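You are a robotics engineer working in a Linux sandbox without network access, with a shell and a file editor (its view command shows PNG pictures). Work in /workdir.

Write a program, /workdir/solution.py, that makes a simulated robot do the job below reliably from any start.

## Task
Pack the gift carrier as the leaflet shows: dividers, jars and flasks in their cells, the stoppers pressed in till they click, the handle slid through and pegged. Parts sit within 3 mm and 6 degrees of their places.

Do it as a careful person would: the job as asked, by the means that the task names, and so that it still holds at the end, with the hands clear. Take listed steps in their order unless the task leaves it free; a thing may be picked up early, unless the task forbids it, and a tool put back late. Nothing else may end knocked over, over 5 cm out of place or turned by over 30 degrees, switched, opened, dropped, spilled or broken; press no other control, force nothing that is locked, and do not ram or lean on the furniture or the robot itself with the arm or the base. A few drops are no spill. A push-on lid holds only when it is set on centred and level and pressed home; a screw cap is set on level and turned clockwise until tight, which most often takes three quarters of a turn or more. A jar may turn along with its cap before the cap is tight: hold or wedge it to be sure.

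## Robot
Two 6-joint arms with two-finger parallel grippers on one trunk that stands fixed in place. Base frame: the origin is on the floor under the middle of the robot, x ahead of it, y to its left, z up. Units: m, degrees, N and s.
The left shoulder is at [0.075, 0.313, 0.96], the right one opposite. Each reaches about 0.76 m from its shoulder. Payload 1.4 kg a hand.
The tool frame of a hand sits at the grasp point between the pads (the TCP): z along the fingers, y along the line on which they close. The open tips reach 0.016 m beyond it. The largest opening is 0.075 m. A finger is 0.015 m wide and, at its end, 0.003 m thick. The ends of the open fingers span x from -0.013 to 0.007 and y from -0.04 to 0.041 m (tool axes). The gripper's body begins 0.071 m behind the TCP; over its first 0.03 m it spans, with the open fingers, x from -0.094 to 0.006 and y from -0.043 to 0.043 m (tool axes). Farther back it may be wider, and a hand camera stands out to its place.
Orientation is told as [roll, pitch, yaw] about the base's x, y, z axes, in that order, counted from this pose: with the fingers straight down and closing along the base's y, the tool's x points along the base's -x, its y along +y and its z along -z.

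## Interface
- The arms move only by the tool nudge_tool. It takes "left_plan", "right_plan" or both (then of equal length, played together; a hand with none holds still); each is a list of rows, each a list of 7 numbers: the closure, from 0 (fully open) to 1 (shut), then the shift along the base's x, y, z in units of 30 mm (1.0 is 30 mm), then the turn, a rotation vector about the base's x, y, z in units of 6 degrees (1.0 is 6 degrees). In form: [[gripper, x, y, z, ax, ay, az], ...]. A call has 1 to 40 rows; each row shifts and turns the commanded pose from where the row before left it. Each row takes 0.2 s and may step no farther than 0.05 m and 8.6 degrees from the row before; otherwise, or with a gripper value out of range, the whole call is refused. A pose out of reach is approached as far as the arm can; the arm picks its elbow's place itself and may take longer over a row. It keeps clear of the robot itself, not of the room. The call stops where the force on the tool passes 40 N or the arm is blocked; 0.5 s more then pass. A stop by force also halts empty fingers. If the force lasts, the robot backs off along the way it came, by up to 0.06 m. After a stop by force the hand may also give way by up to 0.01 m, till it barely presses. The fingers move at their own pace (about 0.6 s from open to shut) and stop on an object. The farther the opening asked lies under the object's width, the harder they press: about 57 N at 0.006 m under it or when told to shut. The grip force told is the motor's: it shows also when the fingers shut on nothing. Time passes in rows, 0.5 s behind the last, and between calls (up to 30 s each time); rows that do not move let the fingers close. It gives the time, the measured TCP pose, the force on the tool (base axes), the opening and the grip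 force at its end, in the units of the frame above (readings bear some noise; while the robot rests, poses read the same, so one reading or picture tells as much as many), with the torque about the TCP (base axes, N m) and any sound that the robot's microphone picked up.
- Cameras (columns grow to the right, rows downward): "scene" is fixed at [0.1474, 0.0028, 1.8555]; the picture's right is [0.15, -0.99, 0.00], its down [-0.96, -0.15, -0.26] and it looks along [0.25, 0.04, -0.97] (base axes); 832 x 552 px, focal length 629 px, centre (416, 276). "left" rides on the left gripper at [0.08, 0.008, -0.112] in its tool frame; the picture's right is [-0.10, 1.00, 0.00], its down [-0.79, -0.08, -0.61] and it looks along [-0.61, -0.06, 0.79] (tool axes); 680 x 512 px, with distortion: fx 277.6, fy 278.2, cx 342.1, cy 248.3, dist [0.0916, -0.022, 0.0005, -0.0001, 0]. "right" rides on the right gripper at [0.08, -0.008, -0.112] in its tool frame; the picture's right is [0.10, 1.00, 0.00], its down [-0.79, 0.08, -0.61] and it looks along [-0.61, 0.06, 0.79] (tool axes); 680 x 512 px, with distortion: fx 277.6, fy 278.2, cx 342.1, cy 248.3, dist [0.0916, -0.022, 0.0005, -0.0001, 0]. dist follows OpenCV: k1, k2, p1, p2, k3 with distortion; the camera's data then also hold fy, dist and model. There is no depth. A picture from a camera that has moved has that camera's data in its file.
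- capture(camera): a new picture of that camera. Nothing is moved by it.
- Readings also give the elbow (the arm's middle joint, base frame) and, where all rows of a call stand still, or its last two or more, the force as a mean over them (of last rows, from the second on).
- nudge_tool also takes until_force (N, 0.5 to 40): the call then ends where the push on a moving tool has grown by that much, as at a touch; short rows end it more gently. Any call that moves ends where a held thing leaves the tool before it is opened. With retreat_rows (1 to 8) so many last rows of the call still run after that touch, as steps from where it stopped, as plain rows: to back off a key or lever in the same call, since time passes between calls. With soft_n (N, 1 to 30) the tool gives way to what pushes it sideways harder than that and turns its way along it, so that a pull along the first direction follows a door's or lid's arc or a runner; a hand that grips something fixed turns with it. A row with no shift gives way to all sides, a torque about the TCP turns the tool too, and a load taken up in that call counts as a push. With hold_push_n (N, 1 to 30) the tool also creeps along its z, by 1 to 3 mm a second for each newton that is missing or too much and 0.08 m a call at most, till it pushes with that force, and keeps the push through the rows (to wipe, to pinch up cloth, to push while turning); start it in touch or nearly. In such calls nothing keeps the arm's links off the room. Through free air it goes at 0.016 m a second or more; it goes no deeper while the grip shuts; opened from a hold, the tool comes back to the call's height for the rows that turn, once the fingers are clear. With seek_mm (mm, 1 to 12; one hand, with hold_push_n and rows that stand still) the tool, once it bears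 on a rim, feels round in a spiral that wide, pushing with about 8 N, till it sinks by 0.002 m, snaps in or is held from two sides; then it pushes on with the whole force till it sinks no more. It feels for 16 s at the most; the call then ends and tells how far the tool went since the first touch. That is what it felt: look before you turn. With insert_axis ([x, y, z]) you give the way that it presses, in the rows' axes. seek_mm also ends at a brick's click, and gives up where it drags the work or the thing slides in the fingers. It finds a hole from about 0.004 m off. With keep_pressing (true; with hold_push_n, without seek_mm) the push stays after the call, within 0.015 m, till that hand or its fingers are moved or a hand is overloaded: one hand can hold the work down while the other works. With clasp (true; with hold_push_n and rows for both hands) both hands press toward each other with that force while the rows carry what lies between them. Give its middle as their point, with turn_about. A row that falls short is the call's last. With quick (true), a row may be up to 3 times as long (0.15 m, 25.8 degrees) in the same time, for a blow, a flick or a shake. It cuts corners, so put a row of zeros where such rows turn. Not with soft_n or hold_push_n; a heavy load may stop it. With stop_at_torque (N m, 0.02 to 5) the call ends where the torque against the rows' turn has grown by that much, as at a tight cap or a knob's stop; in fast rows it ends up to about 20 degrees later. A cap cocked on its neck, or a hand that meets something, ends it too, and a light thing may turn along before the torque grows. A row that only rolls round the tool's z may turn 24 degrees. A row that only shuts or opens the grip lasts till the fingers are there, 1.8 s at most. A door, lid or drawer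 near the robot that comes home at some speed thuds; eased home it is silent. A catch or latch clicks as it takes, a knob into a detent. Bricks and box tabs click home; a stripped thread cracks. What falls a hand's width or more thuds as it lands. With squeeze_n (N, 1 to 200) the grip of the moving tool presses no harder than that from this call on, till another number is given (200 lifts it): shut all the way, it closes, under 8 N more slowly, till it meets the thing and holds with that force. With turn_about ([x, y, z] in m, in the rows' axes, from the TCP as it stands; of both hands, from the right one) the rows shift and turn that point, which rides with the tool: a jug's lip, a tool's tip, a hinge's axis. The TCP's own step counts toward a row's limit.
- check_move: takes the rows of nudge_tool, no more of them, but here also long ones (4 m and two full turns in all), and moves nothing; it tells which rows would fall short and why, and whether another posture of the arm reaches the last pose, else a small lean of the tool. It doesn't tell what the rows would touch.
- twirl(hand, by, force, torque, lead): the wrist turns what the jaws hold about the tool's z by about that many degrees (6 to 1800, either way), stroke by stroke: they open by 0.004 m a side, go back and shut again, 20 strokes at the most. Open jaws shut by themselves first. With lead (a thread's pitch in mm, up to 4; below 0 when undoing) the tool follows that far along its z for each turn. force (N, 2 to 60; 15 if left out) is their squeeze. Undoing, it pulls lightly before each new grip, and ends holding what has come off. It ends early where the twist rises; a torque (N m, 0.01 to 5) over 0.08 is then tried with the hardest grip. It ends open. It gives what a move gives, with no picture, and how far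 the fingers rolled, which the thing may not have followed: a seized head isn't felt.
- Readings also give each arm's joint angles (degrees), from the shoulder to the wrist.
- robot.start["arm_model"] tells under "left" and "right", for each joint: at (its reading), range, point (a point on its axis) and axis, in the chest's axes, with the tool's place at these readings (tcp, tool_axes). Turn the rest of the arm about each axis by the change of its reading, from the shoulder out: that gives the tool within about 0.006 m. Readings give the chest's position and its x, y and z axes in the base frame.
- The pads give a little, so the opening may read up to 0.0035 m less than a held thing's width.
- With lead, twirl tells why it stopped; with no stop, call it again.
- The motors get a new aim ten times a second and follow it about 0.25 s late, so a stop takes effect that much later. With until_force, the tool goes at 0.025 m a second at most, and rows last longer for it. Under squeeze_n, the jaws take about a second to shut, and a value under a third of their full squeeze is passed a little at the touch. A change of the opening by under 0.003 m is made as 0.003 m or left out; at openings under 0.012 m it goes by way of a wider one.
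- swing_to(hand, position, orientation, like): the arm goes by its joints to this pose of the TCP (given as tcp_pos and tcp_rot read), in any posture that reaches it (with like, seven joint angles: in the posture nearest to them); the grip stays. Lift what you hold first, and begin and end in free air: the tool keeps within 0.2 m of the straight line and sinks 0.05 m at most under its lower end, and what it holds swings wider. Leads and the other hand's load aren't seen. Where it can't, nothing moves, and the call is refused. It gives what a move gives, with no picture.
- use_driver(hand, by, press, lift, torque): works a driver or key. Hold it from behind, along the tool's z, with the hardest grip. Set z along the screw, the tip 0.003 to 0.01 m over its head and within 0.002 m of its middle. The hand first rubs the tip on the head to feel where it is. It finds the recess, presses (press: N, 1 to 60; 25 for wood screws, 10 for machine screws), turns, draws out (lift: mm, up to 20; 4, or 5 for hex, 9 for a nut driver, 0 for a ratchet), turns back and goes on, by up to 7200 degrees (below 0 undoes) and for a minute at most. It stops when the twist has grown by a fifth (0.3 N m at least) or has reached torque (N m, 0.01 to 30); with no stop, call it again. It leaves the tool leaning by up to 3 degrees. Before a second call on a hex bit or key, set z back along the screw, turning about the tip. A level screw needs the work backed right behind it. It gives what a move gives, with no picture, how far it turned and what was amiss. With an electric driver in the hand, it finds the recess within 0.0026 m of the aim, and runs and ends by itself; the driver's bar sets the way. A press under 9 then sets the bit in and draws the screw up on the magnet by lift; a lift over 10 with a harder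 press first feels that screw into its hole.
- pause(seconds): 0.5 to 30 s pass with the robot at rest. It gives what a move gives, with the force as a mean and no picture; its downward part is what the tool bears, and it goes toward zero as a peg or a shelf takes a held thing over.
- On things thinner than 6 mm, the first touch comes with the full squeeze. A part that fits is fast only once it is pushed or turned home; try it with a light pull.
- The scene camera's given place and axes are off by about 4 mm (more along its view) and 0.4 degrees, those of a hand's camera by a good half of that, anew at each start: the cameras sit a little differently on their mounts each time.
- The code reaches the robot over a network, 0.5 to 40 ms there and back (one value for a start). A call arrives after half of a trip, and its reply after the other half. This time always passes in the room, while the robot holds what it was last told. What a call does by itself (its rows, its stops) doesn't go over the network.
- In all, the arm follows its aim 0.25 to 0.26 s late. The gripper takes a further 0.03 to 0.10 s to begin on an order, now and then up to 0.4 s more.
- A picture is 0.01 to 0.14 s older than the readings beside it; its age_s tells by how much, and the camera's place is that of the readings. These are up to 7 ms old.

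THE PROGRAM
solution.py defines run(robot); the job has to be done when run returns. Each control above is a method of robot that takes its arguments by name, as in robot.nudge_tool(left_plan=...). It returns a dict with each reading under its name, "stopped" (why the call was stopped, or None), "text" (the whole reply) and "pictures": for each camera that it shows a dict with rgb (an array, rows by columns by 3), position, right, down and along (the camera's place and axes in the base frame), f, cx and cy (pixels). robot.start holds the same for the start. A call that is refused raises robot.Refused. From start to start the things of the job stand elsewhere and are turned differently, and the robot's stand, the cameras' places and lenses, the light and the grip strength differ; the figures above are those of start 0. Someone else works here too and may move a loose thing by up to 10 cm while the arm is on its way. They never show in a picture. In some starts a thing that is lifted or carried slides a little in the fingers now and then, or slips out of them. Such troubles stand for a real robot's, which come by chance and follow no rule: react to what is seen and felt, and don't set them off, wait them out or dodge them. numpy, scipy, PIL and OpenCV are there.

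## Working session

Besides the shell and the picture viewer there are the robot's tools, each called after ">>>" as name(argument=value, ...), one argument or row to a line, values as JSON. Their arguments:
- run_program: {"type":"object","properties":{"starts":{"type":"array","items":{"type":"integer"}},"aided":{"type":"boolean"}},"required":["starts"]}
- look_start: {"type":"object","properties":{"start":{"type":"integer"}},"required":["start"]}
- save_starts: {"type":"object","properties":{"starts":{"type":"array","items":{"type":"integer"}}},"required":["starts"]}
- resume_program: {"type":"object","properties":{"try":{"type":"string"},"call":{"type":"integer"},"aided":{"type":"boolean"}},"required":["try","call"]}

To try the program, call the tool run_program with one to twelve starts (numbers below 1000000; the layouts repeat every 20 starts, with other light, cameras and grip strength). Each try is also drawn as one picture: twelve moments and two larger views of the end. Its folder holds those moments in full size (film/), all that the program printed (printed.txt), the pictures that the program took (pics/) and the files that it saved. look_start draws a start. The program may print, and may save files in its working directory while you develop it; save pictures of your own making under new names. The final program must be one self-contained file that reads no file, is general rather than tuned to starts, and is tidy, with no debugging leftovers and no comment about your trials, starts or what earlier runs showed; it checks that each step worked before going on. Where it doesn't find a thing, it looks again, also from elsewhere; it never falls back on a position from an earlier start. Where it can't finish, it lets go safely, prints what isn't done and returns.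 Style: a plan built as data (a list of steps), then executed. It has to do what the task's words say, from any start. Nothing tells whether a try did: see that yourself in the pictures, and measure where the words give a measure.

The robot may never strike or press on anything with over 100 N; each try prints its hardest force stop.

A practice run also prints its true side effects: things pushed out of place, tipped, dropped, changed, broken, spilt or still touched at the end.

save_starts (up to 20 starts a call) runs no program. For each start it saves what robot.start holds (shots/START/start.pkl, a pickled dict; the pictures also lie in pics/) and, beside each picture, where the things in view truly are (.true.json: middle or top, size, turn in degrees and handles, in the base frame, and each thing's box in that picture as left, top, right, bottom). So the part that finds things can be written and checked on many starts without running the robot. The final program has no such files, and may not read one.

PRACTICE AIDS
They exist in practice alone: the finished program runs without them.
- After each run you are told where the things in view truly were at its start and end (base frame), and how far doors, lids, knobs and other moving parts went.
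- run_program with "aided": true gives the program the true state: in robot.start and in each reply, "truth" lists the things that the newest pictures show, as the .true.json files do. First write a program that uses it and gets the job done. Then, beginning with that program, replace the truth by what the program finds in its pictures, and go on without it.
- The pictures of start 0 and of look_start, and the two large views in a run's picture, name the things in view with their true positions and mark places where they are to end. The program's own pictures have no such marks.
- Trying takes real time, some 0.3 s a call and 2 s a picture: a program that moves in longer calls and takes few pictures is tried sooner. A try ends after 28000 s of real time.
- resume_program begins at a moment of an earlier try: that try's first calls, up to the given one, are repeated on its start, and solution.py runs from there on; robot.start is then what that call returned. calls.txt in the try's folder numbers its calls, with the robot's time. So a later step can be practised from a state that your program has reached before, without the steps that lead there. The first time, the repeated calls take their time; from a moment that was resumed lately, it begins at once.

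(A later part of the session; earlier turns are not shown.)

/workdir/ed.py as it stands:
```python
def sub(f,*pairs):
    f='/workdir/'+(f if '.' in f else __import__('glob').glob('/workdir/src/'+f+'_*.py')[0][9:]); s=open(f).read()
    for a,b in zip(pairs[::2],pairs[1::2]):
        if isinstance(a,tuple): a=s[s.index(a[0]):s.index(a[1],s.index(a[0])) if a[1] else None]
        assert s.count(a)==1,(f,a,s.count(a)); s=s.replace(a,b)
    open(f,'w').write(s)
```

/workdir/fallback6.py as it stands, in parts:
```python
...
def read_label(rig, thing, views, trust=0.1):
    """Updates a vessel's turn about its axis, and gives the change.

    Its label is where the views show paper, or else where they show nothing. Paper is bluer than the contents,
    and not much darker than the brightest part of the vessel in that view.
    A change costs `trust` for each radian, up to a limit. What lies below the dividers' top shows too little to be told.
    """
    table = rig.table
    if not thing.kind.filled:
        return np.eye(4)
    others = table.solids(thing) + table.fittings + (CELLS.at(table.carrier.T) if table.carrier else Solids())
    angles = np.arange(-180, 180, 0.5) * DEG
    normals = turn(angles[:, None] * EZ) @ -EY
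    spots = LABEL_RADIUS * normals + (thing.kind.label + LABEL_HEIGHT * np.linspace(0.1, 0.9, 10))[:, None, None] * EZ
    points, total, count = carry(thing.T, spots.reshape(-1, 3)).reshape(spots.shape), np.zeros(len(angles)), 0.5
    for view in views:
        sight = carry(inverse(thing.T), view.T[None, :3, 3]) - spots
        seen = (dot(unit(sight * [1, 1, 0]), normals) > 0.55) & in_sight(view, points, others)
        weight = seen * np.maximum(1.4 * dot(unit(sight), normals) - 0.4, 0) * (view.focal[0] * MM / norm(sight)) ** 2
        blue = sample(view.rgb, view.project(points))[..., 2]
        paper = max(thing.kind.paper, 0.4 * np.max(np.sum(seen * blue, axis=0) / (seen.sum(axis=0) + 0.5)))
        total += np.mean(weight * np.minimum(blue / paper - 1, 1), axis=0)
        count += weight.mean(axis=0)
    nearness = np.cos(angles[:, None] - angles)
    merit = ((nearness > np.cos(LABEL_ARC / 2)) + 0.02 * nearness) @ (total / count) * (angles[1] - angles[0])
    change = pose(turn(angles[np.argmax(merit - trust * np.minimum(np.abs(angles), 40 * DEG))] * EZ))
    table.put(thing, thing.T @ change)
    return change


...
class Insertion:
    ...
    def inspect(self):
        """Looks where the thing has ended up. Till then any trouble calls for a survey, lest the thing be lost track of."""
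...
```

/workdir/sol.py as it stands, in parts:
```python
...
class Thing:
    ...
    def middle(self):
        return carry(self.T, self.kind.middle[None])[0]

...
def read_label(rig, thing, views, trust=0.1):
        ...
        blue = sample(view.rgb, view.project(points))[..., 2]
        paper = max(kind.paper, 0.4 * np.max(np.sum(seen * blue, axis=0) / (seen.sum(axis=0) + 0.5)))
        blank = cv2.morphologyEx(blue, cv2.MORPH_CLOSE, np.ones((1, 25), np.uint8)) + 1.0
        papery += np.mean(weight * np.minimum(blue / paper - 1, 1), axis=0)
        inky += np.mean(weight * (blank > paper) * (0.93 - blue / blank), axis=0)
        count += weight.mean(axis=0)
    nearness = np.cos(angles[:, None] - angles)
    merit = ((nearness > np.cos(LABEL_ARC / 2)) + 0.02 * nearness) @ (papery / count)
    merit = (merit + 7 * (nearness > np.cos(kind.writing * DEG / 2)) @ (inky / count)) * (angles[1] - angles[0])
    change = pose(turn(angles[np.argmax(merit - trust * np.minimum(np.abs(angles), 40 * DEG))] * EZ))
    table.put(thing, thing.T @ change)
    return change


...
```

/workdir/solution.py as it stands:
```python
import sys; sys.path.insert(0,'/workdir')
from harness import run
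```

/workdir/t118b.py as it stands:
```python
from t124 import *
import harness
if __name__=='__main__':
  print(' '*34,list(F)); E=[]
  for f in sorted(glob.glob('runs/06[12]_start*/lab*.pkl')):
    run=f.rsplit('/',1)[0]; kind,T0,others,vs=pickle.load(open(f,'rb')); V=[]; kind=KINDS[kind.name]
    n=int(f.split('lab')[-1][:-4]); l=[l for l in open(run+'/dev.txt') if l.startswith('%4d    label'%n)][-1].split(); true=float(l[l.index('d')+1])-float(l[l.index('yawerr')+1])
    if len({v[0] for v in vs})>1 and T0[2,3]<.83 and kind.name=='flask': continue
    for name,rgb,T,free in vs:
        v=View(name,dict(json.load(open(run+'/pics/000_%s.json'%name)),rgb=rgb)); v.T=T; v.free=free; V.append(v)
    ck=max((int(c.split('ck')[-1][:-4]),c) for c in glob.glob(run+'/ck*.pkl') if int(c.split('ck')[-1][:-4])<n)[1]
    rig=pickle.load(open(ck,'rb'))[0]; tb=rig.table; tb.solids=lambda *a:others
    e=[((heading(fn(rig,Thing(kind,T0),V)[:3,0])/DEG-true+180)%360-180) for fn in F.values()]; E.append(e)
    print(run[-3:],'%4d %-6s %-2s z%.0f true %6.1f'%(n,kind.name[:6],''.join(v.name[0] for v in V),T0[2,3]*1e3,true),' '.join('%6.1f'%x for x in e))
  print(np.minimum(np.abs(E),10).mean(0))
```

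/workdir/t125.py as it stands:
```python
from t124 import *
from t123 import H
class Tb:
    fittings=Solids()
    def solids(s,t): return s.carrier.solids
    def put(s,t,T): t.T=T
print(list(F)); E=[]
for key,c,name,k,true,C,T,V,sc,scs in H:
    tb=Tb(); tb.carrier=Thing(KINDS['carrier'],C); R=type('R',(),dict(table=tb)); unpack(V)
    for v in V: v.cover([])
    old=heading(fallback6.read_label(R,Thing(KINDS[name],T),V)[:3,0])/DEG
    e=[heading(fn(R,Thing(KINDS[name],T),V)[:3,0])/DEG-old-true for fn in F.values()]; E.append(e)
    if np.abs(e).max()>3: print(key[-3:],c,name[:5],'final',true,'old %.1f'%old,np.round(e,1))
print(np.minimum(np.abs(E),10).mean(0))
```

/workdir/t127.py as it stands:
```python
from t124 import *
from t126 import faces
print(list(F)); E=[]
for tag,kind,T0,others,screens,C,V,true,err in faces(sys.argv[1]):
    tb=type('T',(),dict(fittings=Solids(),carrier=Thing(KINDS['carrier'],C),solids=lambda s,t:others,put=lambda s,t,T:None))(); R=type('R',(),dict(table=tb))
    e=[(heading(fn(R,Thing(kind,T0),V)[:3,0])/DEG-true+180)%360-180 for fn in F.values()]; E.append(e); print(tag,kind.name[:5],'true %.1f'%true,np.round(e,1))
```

View /workdir/v/x.jpg

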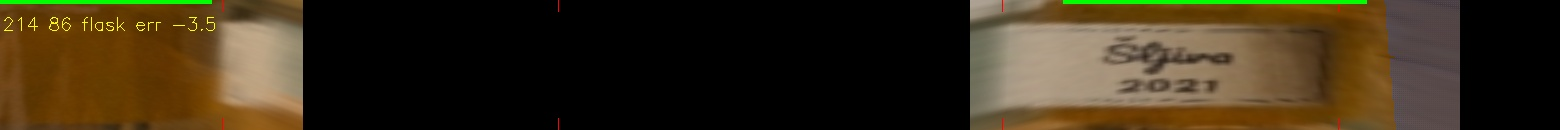

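```bash
cd /workdir && cat > t124.py <<'EOF'
from dev import *
import sys,json,sol,inspect,importlib
import fallback6
src=inspect.getsource(sol.read_label); old='np.minimum(blue / paper - 1, 1)'; assert old in src
def dz(s,b='blue'): return [(old,'np.interp(%s / paper, [0, %g if kind.writing else 1, 1, 2], [-1, 0, 0, 1])'%(b,s))]
k=lambda n:[('merit + 7 *','merit + %d *'%n)]
alts={'now':[],'.25':dz(.25),'.35':dz(.35),'.5':dz(.5),'.35k10':dz(.35)+k(10),'.35 blank':dz(.35,'blank'),'.5 blank':dz(.5,'blank')}
F={}
for k,a in alts.items():
    g=dict(vars(sol)); s=src
    for x,y in a: assert x in s; s=s.replace(x,y)
    exec(s,g); F[k]=g['read_label']
EOF
export OMP_NUM_THREADS=1; (timeout 250 python t118b.py | grep -v plum | awk '$4=="lr" || NR==1 || /^\[/ || $1==186 || $1==195' > o1.txt; timeout 250 python t125.py | grep -v "ajvar\|plum" > o3.txt) & timeout 100 python t127.py 'runs/06[89]_*/face*.pkl'; timeout 250 python t120b.py | grep -v "^(" ; wait; cat o1.txt o3.txt
```

```text
['now', '.25', '.35', '.5', '.35k10', '.35 blank', '.5 blank']
214 131 flask true -1.5 [0.  0.5 0.5 0.5 0.  0.5 0.5]
214 272 flask true 2.5 [-1.5 -1.5 -1.5 -1.5 -1.5 -1.5 -1.5]
214 322 ajvar true 0.4 [0.6 0.6 0.6 0.6 0.6 0.6 0.6]
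214 367 plum  true -1.2 [-0.8 -0.8 -0.8 -0.8 -0.8 -0.8 -0.8]
214 412 apric true 0.1 [-0.1 -0.1 -0.1 -0.1 -0.1 -0.1 -0.1]
214 86 flask true 0.2 [-3.7 -0.2 -0.2 -0.7 -0.7 -0.2 -0.2]
214 86 flask true 0.0 [-3.5 -0.5 -1.  -1.5 -1.  -0.5 -1. ]
2 flask [  2. -97. -97. -96. -97. -97. -97.]
6 flask [-77.  -1.  -1.  -1.  -1.  -1.  -1.]
12 flask [-18.  23.  21. -16. -15.  23.  20.]
17 flask [34. 34. 34. 34. 34. 34. 34.]
ajvar jar [0.33 0.33 0.33 0.33 0.33 0.33 0.33]
plum butter jar [0.6  0.6  0.6  0.6  0.6  0.77 0.77]
flask [1.8  1.67 1.67 1.6  1.65 1.67 1.67]
apricot jar [0.53 0.53 0.53 0.53 0.53 0.55 0.55]
                                   ['now', '.25', '.35', '.5', '.35k10', '.35 blank', '.5 blank']
142  446 flask  lr z842 true -209.0    1.5    1.5    1.5    1.5    1.5    1.5    1.5
142  480 flask  lr z843 true  -50.2    1.7    1.7    1.7    1.7    1.7    1.7    1.7
142  535 flask  lr z838 true    5.4    0.6    0.6    0.6    0.6    0.6    0.6    0.6
152  270 flask  lr z846 true   23.5   -1.0   -2.0   -2.0   -1.5   -1.5   -2.0   -2.0
152  917 flask  lr z846 true  -59.5   -1.5   -1.5   -1.5   -1.5   -1.5   -1.5   -1.5
177  247 flask  lr z844 true  -63.6   -0.9   -0.9   -0.9   -0.9   -0.9   -0.9   -0.9
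177  403 flask  lr z842 true  -37.2   -0.8    1.2    0.2   -0.3    0.2    0.7   -0.3
177  916 flask  lr z847 true  -18.8    0.3    0.3    0.3    0.3    0.3    0.3    0.3
182  211 flask  lr z841 true   -3.8   -2.2   -0.2   -0.2   -0.2   -0.7   -0.2   -0.2
182  226 flask  lr z848 true    7.1   -7.1   -7.1   -7.1   -7.1   -7.1   -7.1   -7.1
182  279 flask  lr z837 true   23.2   -0.2   -0.2   -0.2   -0.2    0.3   -0.2   -0.2
182  540 flask  lr z843 true  118.0    0.5    0.5    0.5    0.5    0.5    0.5    0.5
186  318 flask  ll z790 true   49.2    0.3    0.3    0.3    0.3    0.3    0.3    0.3
186  344 flask  ll z760 true    0.2   -6.2   -6.2   -6.2   -6.2   -6.2   -6.2   -6.2
186  362 flask  lr z842 true    6.2   -0.2   -0.2   -0.2   -0.2   -0.2   -0.2   -0.2
195  342 flask  ll z799 true  -55.2   -2.3   -1.3   -1.3   -2.3   -1.3   -1.3   -1.3
197  260 flask  lr z848 true  -54.4   -0.6   -1.1   -1.1   -0.6   -1.6   -1.1   -0.6
197  405 flask  lr z841 true    6.2   -0.7   -0.7   -0.7   -0.7   -0.7   -0.7   -0.7
[4.17 3.94 3.92 3.97 3.94 4.12 3.9 ]
['now', '.25', '.35', '.5', '.35k10', '.35 blank', '.5 blank']
212 235 flask final 1 old -3.5 [-5.5 -6.  -6.  -5.5 -6.  -6.  -5.5]
213 289 flask final 0 old -6.5 [6.5 6.5 6.5 6.5 6.5 6.5 6.5]
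217 320 flask final 1 old 0.0 [-165.  -165.  -165.  -165.  -153.5 -153.5 -165. ]
214 218 flask final 7 old -3.5 [-4.  -3.5 -3.5 -3.5 -3.5 -3.5 -3.5]
[1.47 1.48 1.48 1.48 1.48 1.48 1.48]
```

```bash
cd /workdir && grep -n "def read_label" -A75 src/l_sight.py
```

```text
32:def read_label(rig, thing, views, trust=0.1):
33-    """Updates a vessel's turn about its axis, and gives the change.
34-
35-    Its label is where the views show paper, or else where they show nothing. Paper is bluer than the contents,
36-    and not much darker than the brightest part of the vessel in that view. Ink on it marks the label's middle.
37-    A change costs `trust` for each radian, up to a limit. What lies below the dividers' top shows too little to be told.
38-    """
39-    table, kind = rig.table, thing.kind
40-    if not kind.filled:
41-        return np.eye(4)
42-    others = table.solids(thing) + table.fittings + (CELLS.at(table.carrier.T) if table.carrier else Solids())
43-    angles = np.arange(-180, 180, 0.5) * DEG
44-    normals = turn(angles[:, None] * EZ) @ -EY
45-    spots = LABEL_RADIUS * normals + (kind.label + LABEL_HEIGHT * np.linspace(0.1, 0.9, 16))[:, None, None] * EZ
46-    points, papery, inky, count = carry(thing.T, spots.reshape(-1, 3)).reshape(spots.shape), 0 * angles, 0 * angles, 0.5
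47-    for view in views:
48-        sight = carry(inverse(thing.T), view.T[None, :3, 3]) - spots
49-        seen = (dot(unit(sight * [1, 1, 0]), normals) > 0.55) & in_sight(view, points, others)
50-        weight = seen * np.maximum(1.4 * dot(unit(sight), normals) - 0.4, 0) * (view.focal[0] * MM / norm(sight)) ** 2
51-        blue = sample(view.rgb, view.project(points))[..., 2]
52-        paper = max(kind.paper, 0.4 * np.max(np.sum(seen * blue, axis=0) / (seen.sum(axis=0) + 0.5)))
53-        blank = cv2.morphologyEx(blue, cv2.MORPH_CLOSE, np.ones((1, 25), np.uint8)) + 1.0
54-        papery += np.mean(weight * np.minimum(blue / paper - 1, 1), axis=0)
55-        inky += np.mean(weight * (blank > paper) * (0.93 - blue / blank), axis=0)
56-        count += weight.mean(axis=0)
57-    nearness = np.cos(angles[:, None] - angles)
58-    merit = ((nearness > np.cos(LABEL_ARC / 2)) + 0.02 * nearness) @ (papery / count)
59-    merit = (merit + 7 * (nearness > np.cos(kind.writing * DEG / 2)) @ (inky / count)) * (angles[1] - angles[0])
60-    change = pose(turn(angles[np.argmax(merit - trust * np.minimum(np.abs(angles), 40 * DEG))] * EZ))
61-    table.put(thing, thing.T @ change)
62-    return change
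63-
64-
65-def still_there(rig, thing, views):
66-    """Whether the views show a loose thing near its known pose, which is updated."""
67-    kind, screens = thing.kind, rig.table.screens(thing)
68-    views = best_views(kind, thing.T, views, screens, 8)
69-    try:
70-        score = locate(rig, thing, views)
71-    except Lost:
72-        return False
73-    return kind.shape is CARRIER or score > kind.sure - 0.04 and has_tint(kind, thing.T, views, screens)
74-
75-
76-def look_aside(rig, arm, thing, tool):
77-    """The views, one or none, that can be had of a thing from beside a pose of the tool."""
78-    with contextlib.suppress(NoWay):
79-        arm.travel(side_view(rig, arm, thing, tool), 0.0)
80-        return [rig.look(arm.side)]
81-    return []
82-
83-
84-def anchor(rig, views):
85-    """Updates the carrier's pose, and makes each view agree with it."""
86-    carrier = rig.table.carrier
87-    locate(rig, carrier, views, lift=0.1, tilt=0.02)
88-    for view in views:
89-        ways = freedom(1.2, 0.3)
90-        ways[:3] += np.cross(view.T[:3, 3] - carrier.T[:3, 3], ways[3:].T).T
91-        match = fit(CARRIER, carrier.T, [view], ways, rig.table.screens(carrier), (5, 3, 2))
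92-        view.T = carrier.T @ inverse(match.T) @ view.T
93-
94-
95-def gauge(rig, arm, views):
96-    """Updates how the held thing lies in the hand, from the hand's own view and any others. It may have slid or swung."""
97-    thing, tool = arm.held, views[0].T @ inverse(arm.chain.mount)
98-    rig.table.put(thing, tool @ arm.seat)
99-    ways = freedom((1.5, 0.7, 1.5), (0.25 if thing.kind.tint is CARD else 1, 2, 1), tool[:3, :3])
100-    if thing.kind.round:
101-        ways[3:] -= np.outer(thing.T[:3, 2], thing.T[:3, 2] @ ways[3:])
102-    pads = tool @ pose(p=8 * MM * EZ)
103-    ways[:3] += np.cross(pads[:3, 3] - thing.T[:3, 3], ways[3:].T).T
104-    usual = ways * ([1, 1, 1, 0.25, 0.15, 0.25] if thing.kind.filled else 1)
105-    down = unit(np.cross(tool[:3, 1], np.cross(tool[:3, 1], EZ)))
106-    starts = [moved(thing.T, slid * MM * down) for slid in (-8, -4, 0, 4, 8, 12)]
107-    starts += [pads @ pose(turn(angle * DEG * EY)) @ inverse(pads) @ thing.T for angle in (-32, -24, -16, -8, 8, 16, 24, 32)]
```

```bash
cd /workdir && cat build.sh ed.py chk.py; wc -l src/*
```

```text
#!/bin/bash
cd /workdir; cat src/[a-z]_*.py > sol.py
def sub(f,*pairs):
    f='/workdir/'+(f if '.' in f else __import__('glob').glob('/workdir/src/'+f+'_*.py')[0][9:]); s=open(f).read()
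    for a,b in zip(pairs[::2],pairs[1::2]):
        if isinstance(a,tuple): a=s[s.index(a[0]):s.index(a[1],s.index(a[0])) if a[1] else None]
        assert s.count(a)==1,(f,a,s.count(a)); s=s.replace(a,b)
    open(f,'w').write(s)
"""dev: errors from hand-copied end listings. line: start cx cy yaw | x y [yaw] per part"""
import sys,numpy as np
SEATS=[(0,0),(-32.5,0),(32.5,0),(-116,0),(116,0)]+[(x,y) for x in(-65,0,65) for y in(-32.5,32.5)]
for l in sys.stdin:
    if not l.strip(): continue
    head,rest=l.split('|'); n,cx,cy,yaw=map(float,head.split()); P=[list(map(float,p.split())) for p in rest.split(',')]
    def errs(a):
        c,s=np.cos(np.radians(a)),np.sin(np.radians(a)); R=np.array([[c,s],[-s,c]])
        return [min(np.hypot(*(R@(np.array(p[:2])-[cx,cy])-q)) for q in SEATS) for p in P]
    e=errs(yaw); print(int(n),'worst %.1f'%max(e),'(yaw +-0.5: %.1f..%.1f)'%(min(max(errs(yaw+d)) for d in np.linspace(-.5,.5,11)),max(max(errs(yaw+d)) for d in (-.5,.5))),' '.join('%.1f'%x for x in e),'turn',max(abs(p[2]-yaw) for p in P if len(p)>2))
   109 src/a_base.py
   118 src/b_chain.py
    54 src/c_view.py
   165 src/d_shape.py
   264 src/e_parts.py
    99 src/f_fit.py
   163 src/g_calib.py
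   254 src/h_arm.py
   101 src/i_rig.py
   267 src/j_find.py
   244 src/k_plan.py
   111 src/l_sight.py
   364 src/m_skill.py
   288 src/n_job.py
  2601 total
```

```bash
cd /workdir && python - <<'EOF'
from ed import sub
sub('l',"        papery += np.mean(weight * np.minimum(blue / paper - 1, 1), axis=0)\n",
"        papery += np.mean(weight * np.interp(blue / paper, [0, 0.35 if kind.writing else 1, 1, 2], [-1, 0, 0, 1]), axis=0)\n",
"Ink on it marks the label's middle.\n",
"Ink on it marks the label's middle.\n    On a label with writing, shades in between count for neither, as they may be paper in shadow.\n")
EOF
./build.sh; cp sol.py solution.py; cp sol.py fallback7.py; cp -r src src_fallback7; python -c "import solution"; awk 'length>140' solution.py | wc -l; python -m pyflakes solution.py 2>/dev/null | head
```

```text
0
```

>>> run_program(
  starts=[234,260,235,222,229],
)

```text
start 234: the program ran to its end; ended at 1457 s after 1079 calls; force stops 0; side effects: none; picture: runs/070_start234/film.png
truly, at the start (base frame, m): gift carrier middle [0.523, -0.01, 0.846], turned -90.0 degrees; long card divider middle [0.599, -0.288, 0.798], turned -91.0 degrees; carrier handle middle [0.458, -0.407, 0.783], turned -98.0 degrees; small ajvar jar middle [0.472, 0.183, 0.818], turned -91.0 degrees; brandy flask middle [0.564, 0.38, 0.827], turned -175.0 degrees; small plum butter jar middle [0.472, 0.388, 0.818], turned -113.0 degrees; brandy flask middle [0.554, 0.282, 0.827], turned -61.0 degrees; small apricot jar middle [0.475, 0.271, 0.818], turned -91.0 degrees; brandy flask middle [0.572, 0.181, 0.827], turned -91.0 degrees; short card divider middle [0.549, -0.287, 0.798], turned -91.0 degrees; handle peg middle [0.414, -0.265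, 0.777], turned -179.0 degrees; short card divider middle [0.501, -0.285, 0.798], turned -91.0 degrees; handle peg middle [0.41, -0.391, 0.777], turned -127.0 degrees; flask stopper middle [0.376, 0.395, 0.784], turned -81.0 degrees; flask stopper middle [0.366, 0.313, 0.784], turned -67.0 degrees; flask stopper middle [0.363, 0.169, 0.784], turned 48.0 degrees
truly, at the end (base frame, m): gift carrier middle [0.413, -0.005, 0.846], turned -91.0 degrees; long card divider middle [0.413, -0.005, 0.794], turned -91.0 degrees; carrier handle middle [0.413, -0.004, 0.909], turned 89.0 degrees; small ajvar jar middle [0.381, 0.06, 0.814], turned -91.0 degrees; brandy flask middle [0.447, -0.005, 0.823], turned -91.0 degrees; small plum butter jar middle [0.381, -0.004, 0.814], turned -90.0 degrees; brandy flask middle [0.445, -0.07, 0.823], turned -91.0 degrees; small apricot jar middle [0.381, -0.07, 0.814], turned -92.0 degrees; brandy flask middle [0.446, 0.059, 0.823], turned -92.0 degrees; short card divider middle [0.413, -0.037, 0.794], turned 179.0 degrees; handle peg middle [0.416, 0.112, 0.914], turned 21.0 degrees; short card divider middle [0.414, 0.027, 0.794], turned 179.0 degrees; handle peg middle [0.411, -0.12, 0.914], turned 145.0 degrees; flask stopper middle [0.446, 0.059, 0.883], turned 165.0 degrees; flask stopper middle [0.447, -0.005, 0.883], turned -122.0 degrees; flask stopper middle [0.445, -0.07, 0.883], turned -29.0 degrees
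The carrier is packed.

start 260: the program ran to its end; ended at 1468 s after 1128 calls; force stops 0; side effects: none; picture: runs/070_start260/film.png
truly, at the start (base frame, m): gift carrier middle [0.505, 0.102, 0.846], turned -93.0 degrees; long card divider middle [0.604, -0.207, 0.798], turned -86.0 degrees; carrier handle middle [0.461, -0.183, 0.787], turned -93.0 degrees; small ajvar jar middle [0.466, 0.275, 0.818], turned -90.0 degrees; brandy flask middle [0.566, 0.451, 0.827], turned -90.0 degrees; small plum butter jar middle [0.485, 0.453, 0.818], turned 119.0 degrees; brandy flask middle [0.566, 0.363, 0.827], turned -90.0 degrees; small apricot jar middle [0.484, 0.356, 0.818], turned -145.0 degrees; brandy flask middle [0.566, 0.275, 0.827], turned -90.0 degrees; short card divider middle [0.554, -0.21, 0.798], turned -86.0 degrees; handle peg middle [0.367, -0.162, 0.777], turned -9.0 degrees; short card divider middle [0.506, -0.213, 0.798], turned -86.0 degrees; handle peg middle [0.397, -0.326, 0.777], turned 11.0 degrees; flask stopper middle [0.417, 0.427, 0.783], turned 91.0 degrees; flask stopper middle [0.408, 0.307, 0.784], turned 47.0 degrees; flask stopper middle [0.358, 0.252, 0.784], turned 91.0 degrees
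truly, at the end (base frame, m): gift carrier middle [0.414, 0.083, 0.846], turned -90.0 degrees; long card divider middle [0.415, 0.083, 0.794], turned -90.0 degrees; carrier handle middle [0.414, 0.083, 0.909], turned -91.0 degrees; small ajvar jar middle [0.382, 0.146, 0.814], turned -90.0 degrees; brandy flask middle [0.445, 0.019, 0.823], turned -90.0 degrees; small plum butter jar middle [0.382, 0.083, 0.814], turned -90.0 degrees; brandy flask middle [0.447, 0.084, 0.823], turned -94.0 degrees; small apricot jar middle [0.383, 0.017, 0.814], turned -89.0 degrees; brandy flask middle [0.447, 0.148, 0.823], turned -91.0 degrees; short card divider middle [0.414, 0.051, 0.794], turned 179.0 degrees; handle peg middle [0.413, -0.033, 0.914], turned 130.0 degrees; short card divider middle [0.415, 0.115, 0.794], turned 179.0 degrees; handle peg middle [0.415, 0.199, 0.914], turned -153.0 degrees; flask stopper middle [0.447, 0.148, 0.883], turned 13.0 degrees; flask stopper middle [0.447, 0.084, 0.883], turned 12.0 degrees; flask stopper middle [0.445, 0.019, 0.883], turned -10.0 degrees
The carrier is packed.

start 235: the program ran to its end; ended at 1369 s after 965 calls; force stops 0; side effects: none; picture: runs/070_start235/film.png
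truly, at the start (base frame, m): gift carrier middle [0.475, 0.054, 0.846], turned -89.0 degrees; long card divider middle [0.553, -0.244, 0.798], turned -84.0 degrees; carrier handle middle [0.404, -0.26, 0.787], turned -84.0 degrees; small ajvar jar middle [0.418, 0.232, 0.818], turned -90.0 degrees; brandy flask middle [0.509, 0.537, 0.787], turned 180.0 degrees; small plum butter jar middle [0.37, 0.529, 0.788], turned 2.0 degrees; brandy flask middle [0.518, 0.32, 0.827], turned -90.0 degrees; small apricot jar middle [0.418, 0.32, 0.818], turned -90.0 degrees; brandy flask middle [0.518, 0.232, 0.827], turned -90.0 degrees; short card divider middle [0.503, -0.249, 0.798], turned -84.0 degrees; handle peg middle [0.348, -0.375, 0.777], turned -132.0 degrees; short card divider middle [0.455, -0.254, 0.798], turned -84.0 degrees; handle peg middle [0.367, -0.234, 0.777], turned -3.0 degrees; flask stopper middle [0.307, 0.465, 0.774], turned -8.0 degrees; flask stopper middle [0.288, 0.389, 0.774], turned -146.0 degrees; flask stopper middle [0.29, 0.281, 0.774], turned -171.0 degrees
truly, at the end (base frame, m): gift carrier middle [0.372, 0.019, 0.846], turned -91.0 degrees; long card divider middle [0.372, 0.019, 0.794], turned -91.0 degrees; carrier handle middle [0.372, 0.019, 0.909], turned -90.0 degrees; small ajvar jar middle [0.34, 0.084, 0.814], turned -92.0 degrees; brandy flask middle [0.405, 0.082, 0.823], turned -92.0 degrees; small plum butter jar middle [0.339, 0.02, 0.814], turned -91.0 degrees; brandy flask middle [0.405, 0.018, 0.823], turned -90.0 degrees; small apricot jar middle [0.339, -0.044, 0.814], turned -92.0 degrees; brandy flask middle [0.403, -0.047, 0.823], turned -89.0 degrees; short card divider middle [0.372, -0.013, 0.794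], turned 179.0 degrees; handle peg middle [0.372, 0.135, 0.914], turned -132.0 degrees; short card divider middle [0.372, 0.052, 0.794], turned -1.0 degrees; handle peg middle [0.37, -0.096, 0.914], turned 176.0 degrees; flask stopper middle [0.405, 0.082, 0.883], turned -75.0 degrees; flask stopper middle [0.403, -0.047, 0.883], turned 63.0 degrees; flask stopper middle [0.405, 0.018, 0.883], turned 171.0 degrees
truly, parts that move: nutcracker lever turns from 0 (shut) to 100 (open) degrees: 100 at the start, 100 to 100 on the way, 100 at the end
Trying again: the flask lies otherwise in the hand than planned
The carrier is packed.

start 222: the program ran to its end; ended at 2156 s after 1438 calls; force stops 0; side effects: none; picture: runs/070_start222/film.png
truly, at the start (base frame, m): gift carrier middle [0.406, 0.036, 0.846], turned -66.0 degrees; long card divider middle [0.554, -0.296, 0.798], turned -96.0 degrees; carrier handle middle [0.405, -0.279, 0.787], turned -96.0 degrees; small ajvar jar middle [0.411, 0.211, 0.818], turned 5.0 degrees; brandy flask middle [0.551, 0.53, 0.787], turned -178.0 degrees; small plum butter jar middle [0.418, 0.408, 0.818], turned -90.0 degrees; brandy flask middle [0.516, 0.356, 0.827], turned 144.0 degrees; small apricot jar middle [0.406, 0.321, 0.818], turned 0.0 degrees; brandy flask middle [0.507, 0.209, 0.827], turned 99.0 degrees; short card divider middle [0.505, -0.29, 0.798], turned -96.0 degrees; handle peg middle [0.319, -0.388, 0.777], turned 177.0 degrees; short card divider middle [0.457, -0.285, 0.798], turned -96.0 degrees; handle peg middle [0.475, -0.379, 0.777], turned 53.0 degrees; flask stopper middle [0.36, 0.421, 0.784], turned 15.0 degrees; flask stopper middle [0.284, 0.369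, 0.772], turned 70.0 degrees; flask stopper middle [0.482, 0.425, 0.783], turned -141.0 degrees
truly, at the end (base frame, m): gift carrier middle [0.369, 0.004, 0.846], turned -87.0 degrees; long card divider middle [0.368, 0.004, 0.794], turned -87.0 degrees; carrier handle middle [0.369, 0.003, 0.909], turned -87.0 degrees; small ajvar jar middle [0.332, 0.066, 0.814], turned -87.0 degrees; brandy flask middle [0.402, 0.006, 0.823], turned -86.0 degrees; small plum butter jar middle [0.337, 0.002, 0.814], turned -88.0 degrees; brandy flask middle [0.406, -0.06, 0.823], turned -87.0 degrees; small apricot jar middle [0.34, -0.063, 0.814], turned -87.0 degrees; brandy flask middle [0.398, 0.07, 0.823], turned -80.0 degrees; short card divider middle [0.37, -0.028, 0.794], turned -177.0 degrees; handle peg middle [0.375, -0.112, 0.914], turned 160.0 degrees; short card divider middle [0.367, 0.036, 0.794], turned -177.0 degrees; handle peg middle [0.363, 0.119, 0.914], turned -146.0 degrees; flask stopper middle [0.406, -0.06, 0.883], turned -50.0 degrees; flask stopper middle [0.402, 0.006, 0.883], turned -178.0 degrees; flask stopper middle [0.398, 0.07, 0.883], turned 153.0 degrees
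Trying again: the left arm was stopped on its way: stopped in row 10 (left hand): the held thing left the tool; the commanded pose is now the measured one
Trying again: the flask lies otherwise in the hand than planned
Trying again: the flask lies otherwise in the hand than planned
Trying again: the flask is not where it was
Trying again: no way to handle the flask
Trying again: the left arm was stopped on its way: stopped in row 6 (left hand): the held thing left the tool; the commanded pose is now the measured one
The carrier is packed.

start 229: the program ran to its end; ended at 1154 s after 844 calls; force stops 0; side effects: none; picture: runs/070_start229/film.png
truly, at the start (base frame, m): gift carrier middle [0.445, 0.043, 0.846], turned -89.0 degrees; long card divider middle [0.55, -0.25, 0.798], turned -90.0 degrees; carrier handle middle [0.4, -0.251, 0.787], turned -90.0 degrees; small ajvar jar middle [0.44, 0.241, 0.818], turned -80.0 degrees; brandy flask middle [0.475, 0.452, 0.827], turned 62.0 degrees; small plum butter jar middle [0.378, 0.533, 0.788], turned 5.0 degrees; brandy flask middle [0.518, 0.32, 0.827], turned -90.0 degrees; small apricot jar middle [0.418, 0.32, 0.818], turned -90.0 degrees; brandy flask middle [0.518, 0.232, 0.827], turned -90.0 degrees; short card divider middle [0.5, -0.25, 0.798], turned -90.0 degrees; handle peg middle [0.46, -0.363, 0.777], turned 20.0 degrees; short card divider middle [0.452, -0.251, 0.798], turned -90.0 degrees; handle peg middle [0.324, -0.38, 0.777], turned 123.0 degrees; flask stopper middle [0.291, 0.459, 0.773], turned 36.0 degrees; flask stopper middle [0.307, 0.295, 0.784], turned -28.0 degrees; flask stopper middle [0.357, 0.296, 0.784], turned 103.0 degrees
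truly, at the end (base frame, m): gift carrier middle [0.371, 0.025, 0.846], turned -89.0 degrees; long card divider middle [0.371, 0.025, 0.794], turned -89.0 degrees; carrier handle middle [0.372, 0.026, 0.909], turned -89.0 degrees; small ajvar jar middle [0.337, 0.088, 0.814], turned -90.0 degrees; brandy flask middle [0.404, -0.041, 0.823], turned -90.0 degrees; small plum butter jar middle [0.339, 0.024, 0.814], turned -88.0 degrees; brandy flask middle [0.403, 0.09, 0.823], turned -89.0 degrees; small apricot jar middle [0.34, -0.039, 0.814], turned -89.0 degrees; brandy flask middle [0.403, 0.027, 0.823], turned -89.0 degrees; short card divider middle [0.372, -0.007, 0.794], turned -179.0 degrees; handle peg middle [0.374, -0.09, 0.914], turned -172.0 degrees; short card divider middle [0.371, 0.057, 0.794], turned -179.0 degrees; handle peg middle [0.369, 0.141, 0.914], turned 146.0 degrees; flask stopper middle [0.404, -0.041, 0.883], turned -76.0 degrees; flask stopper middle [0.403, 0.027, 0.883], turned -82.0 degrees; flask stopper middle [0.403, 0.09, 0.883], turned 74.0 degrees
The carrier is packed.
```

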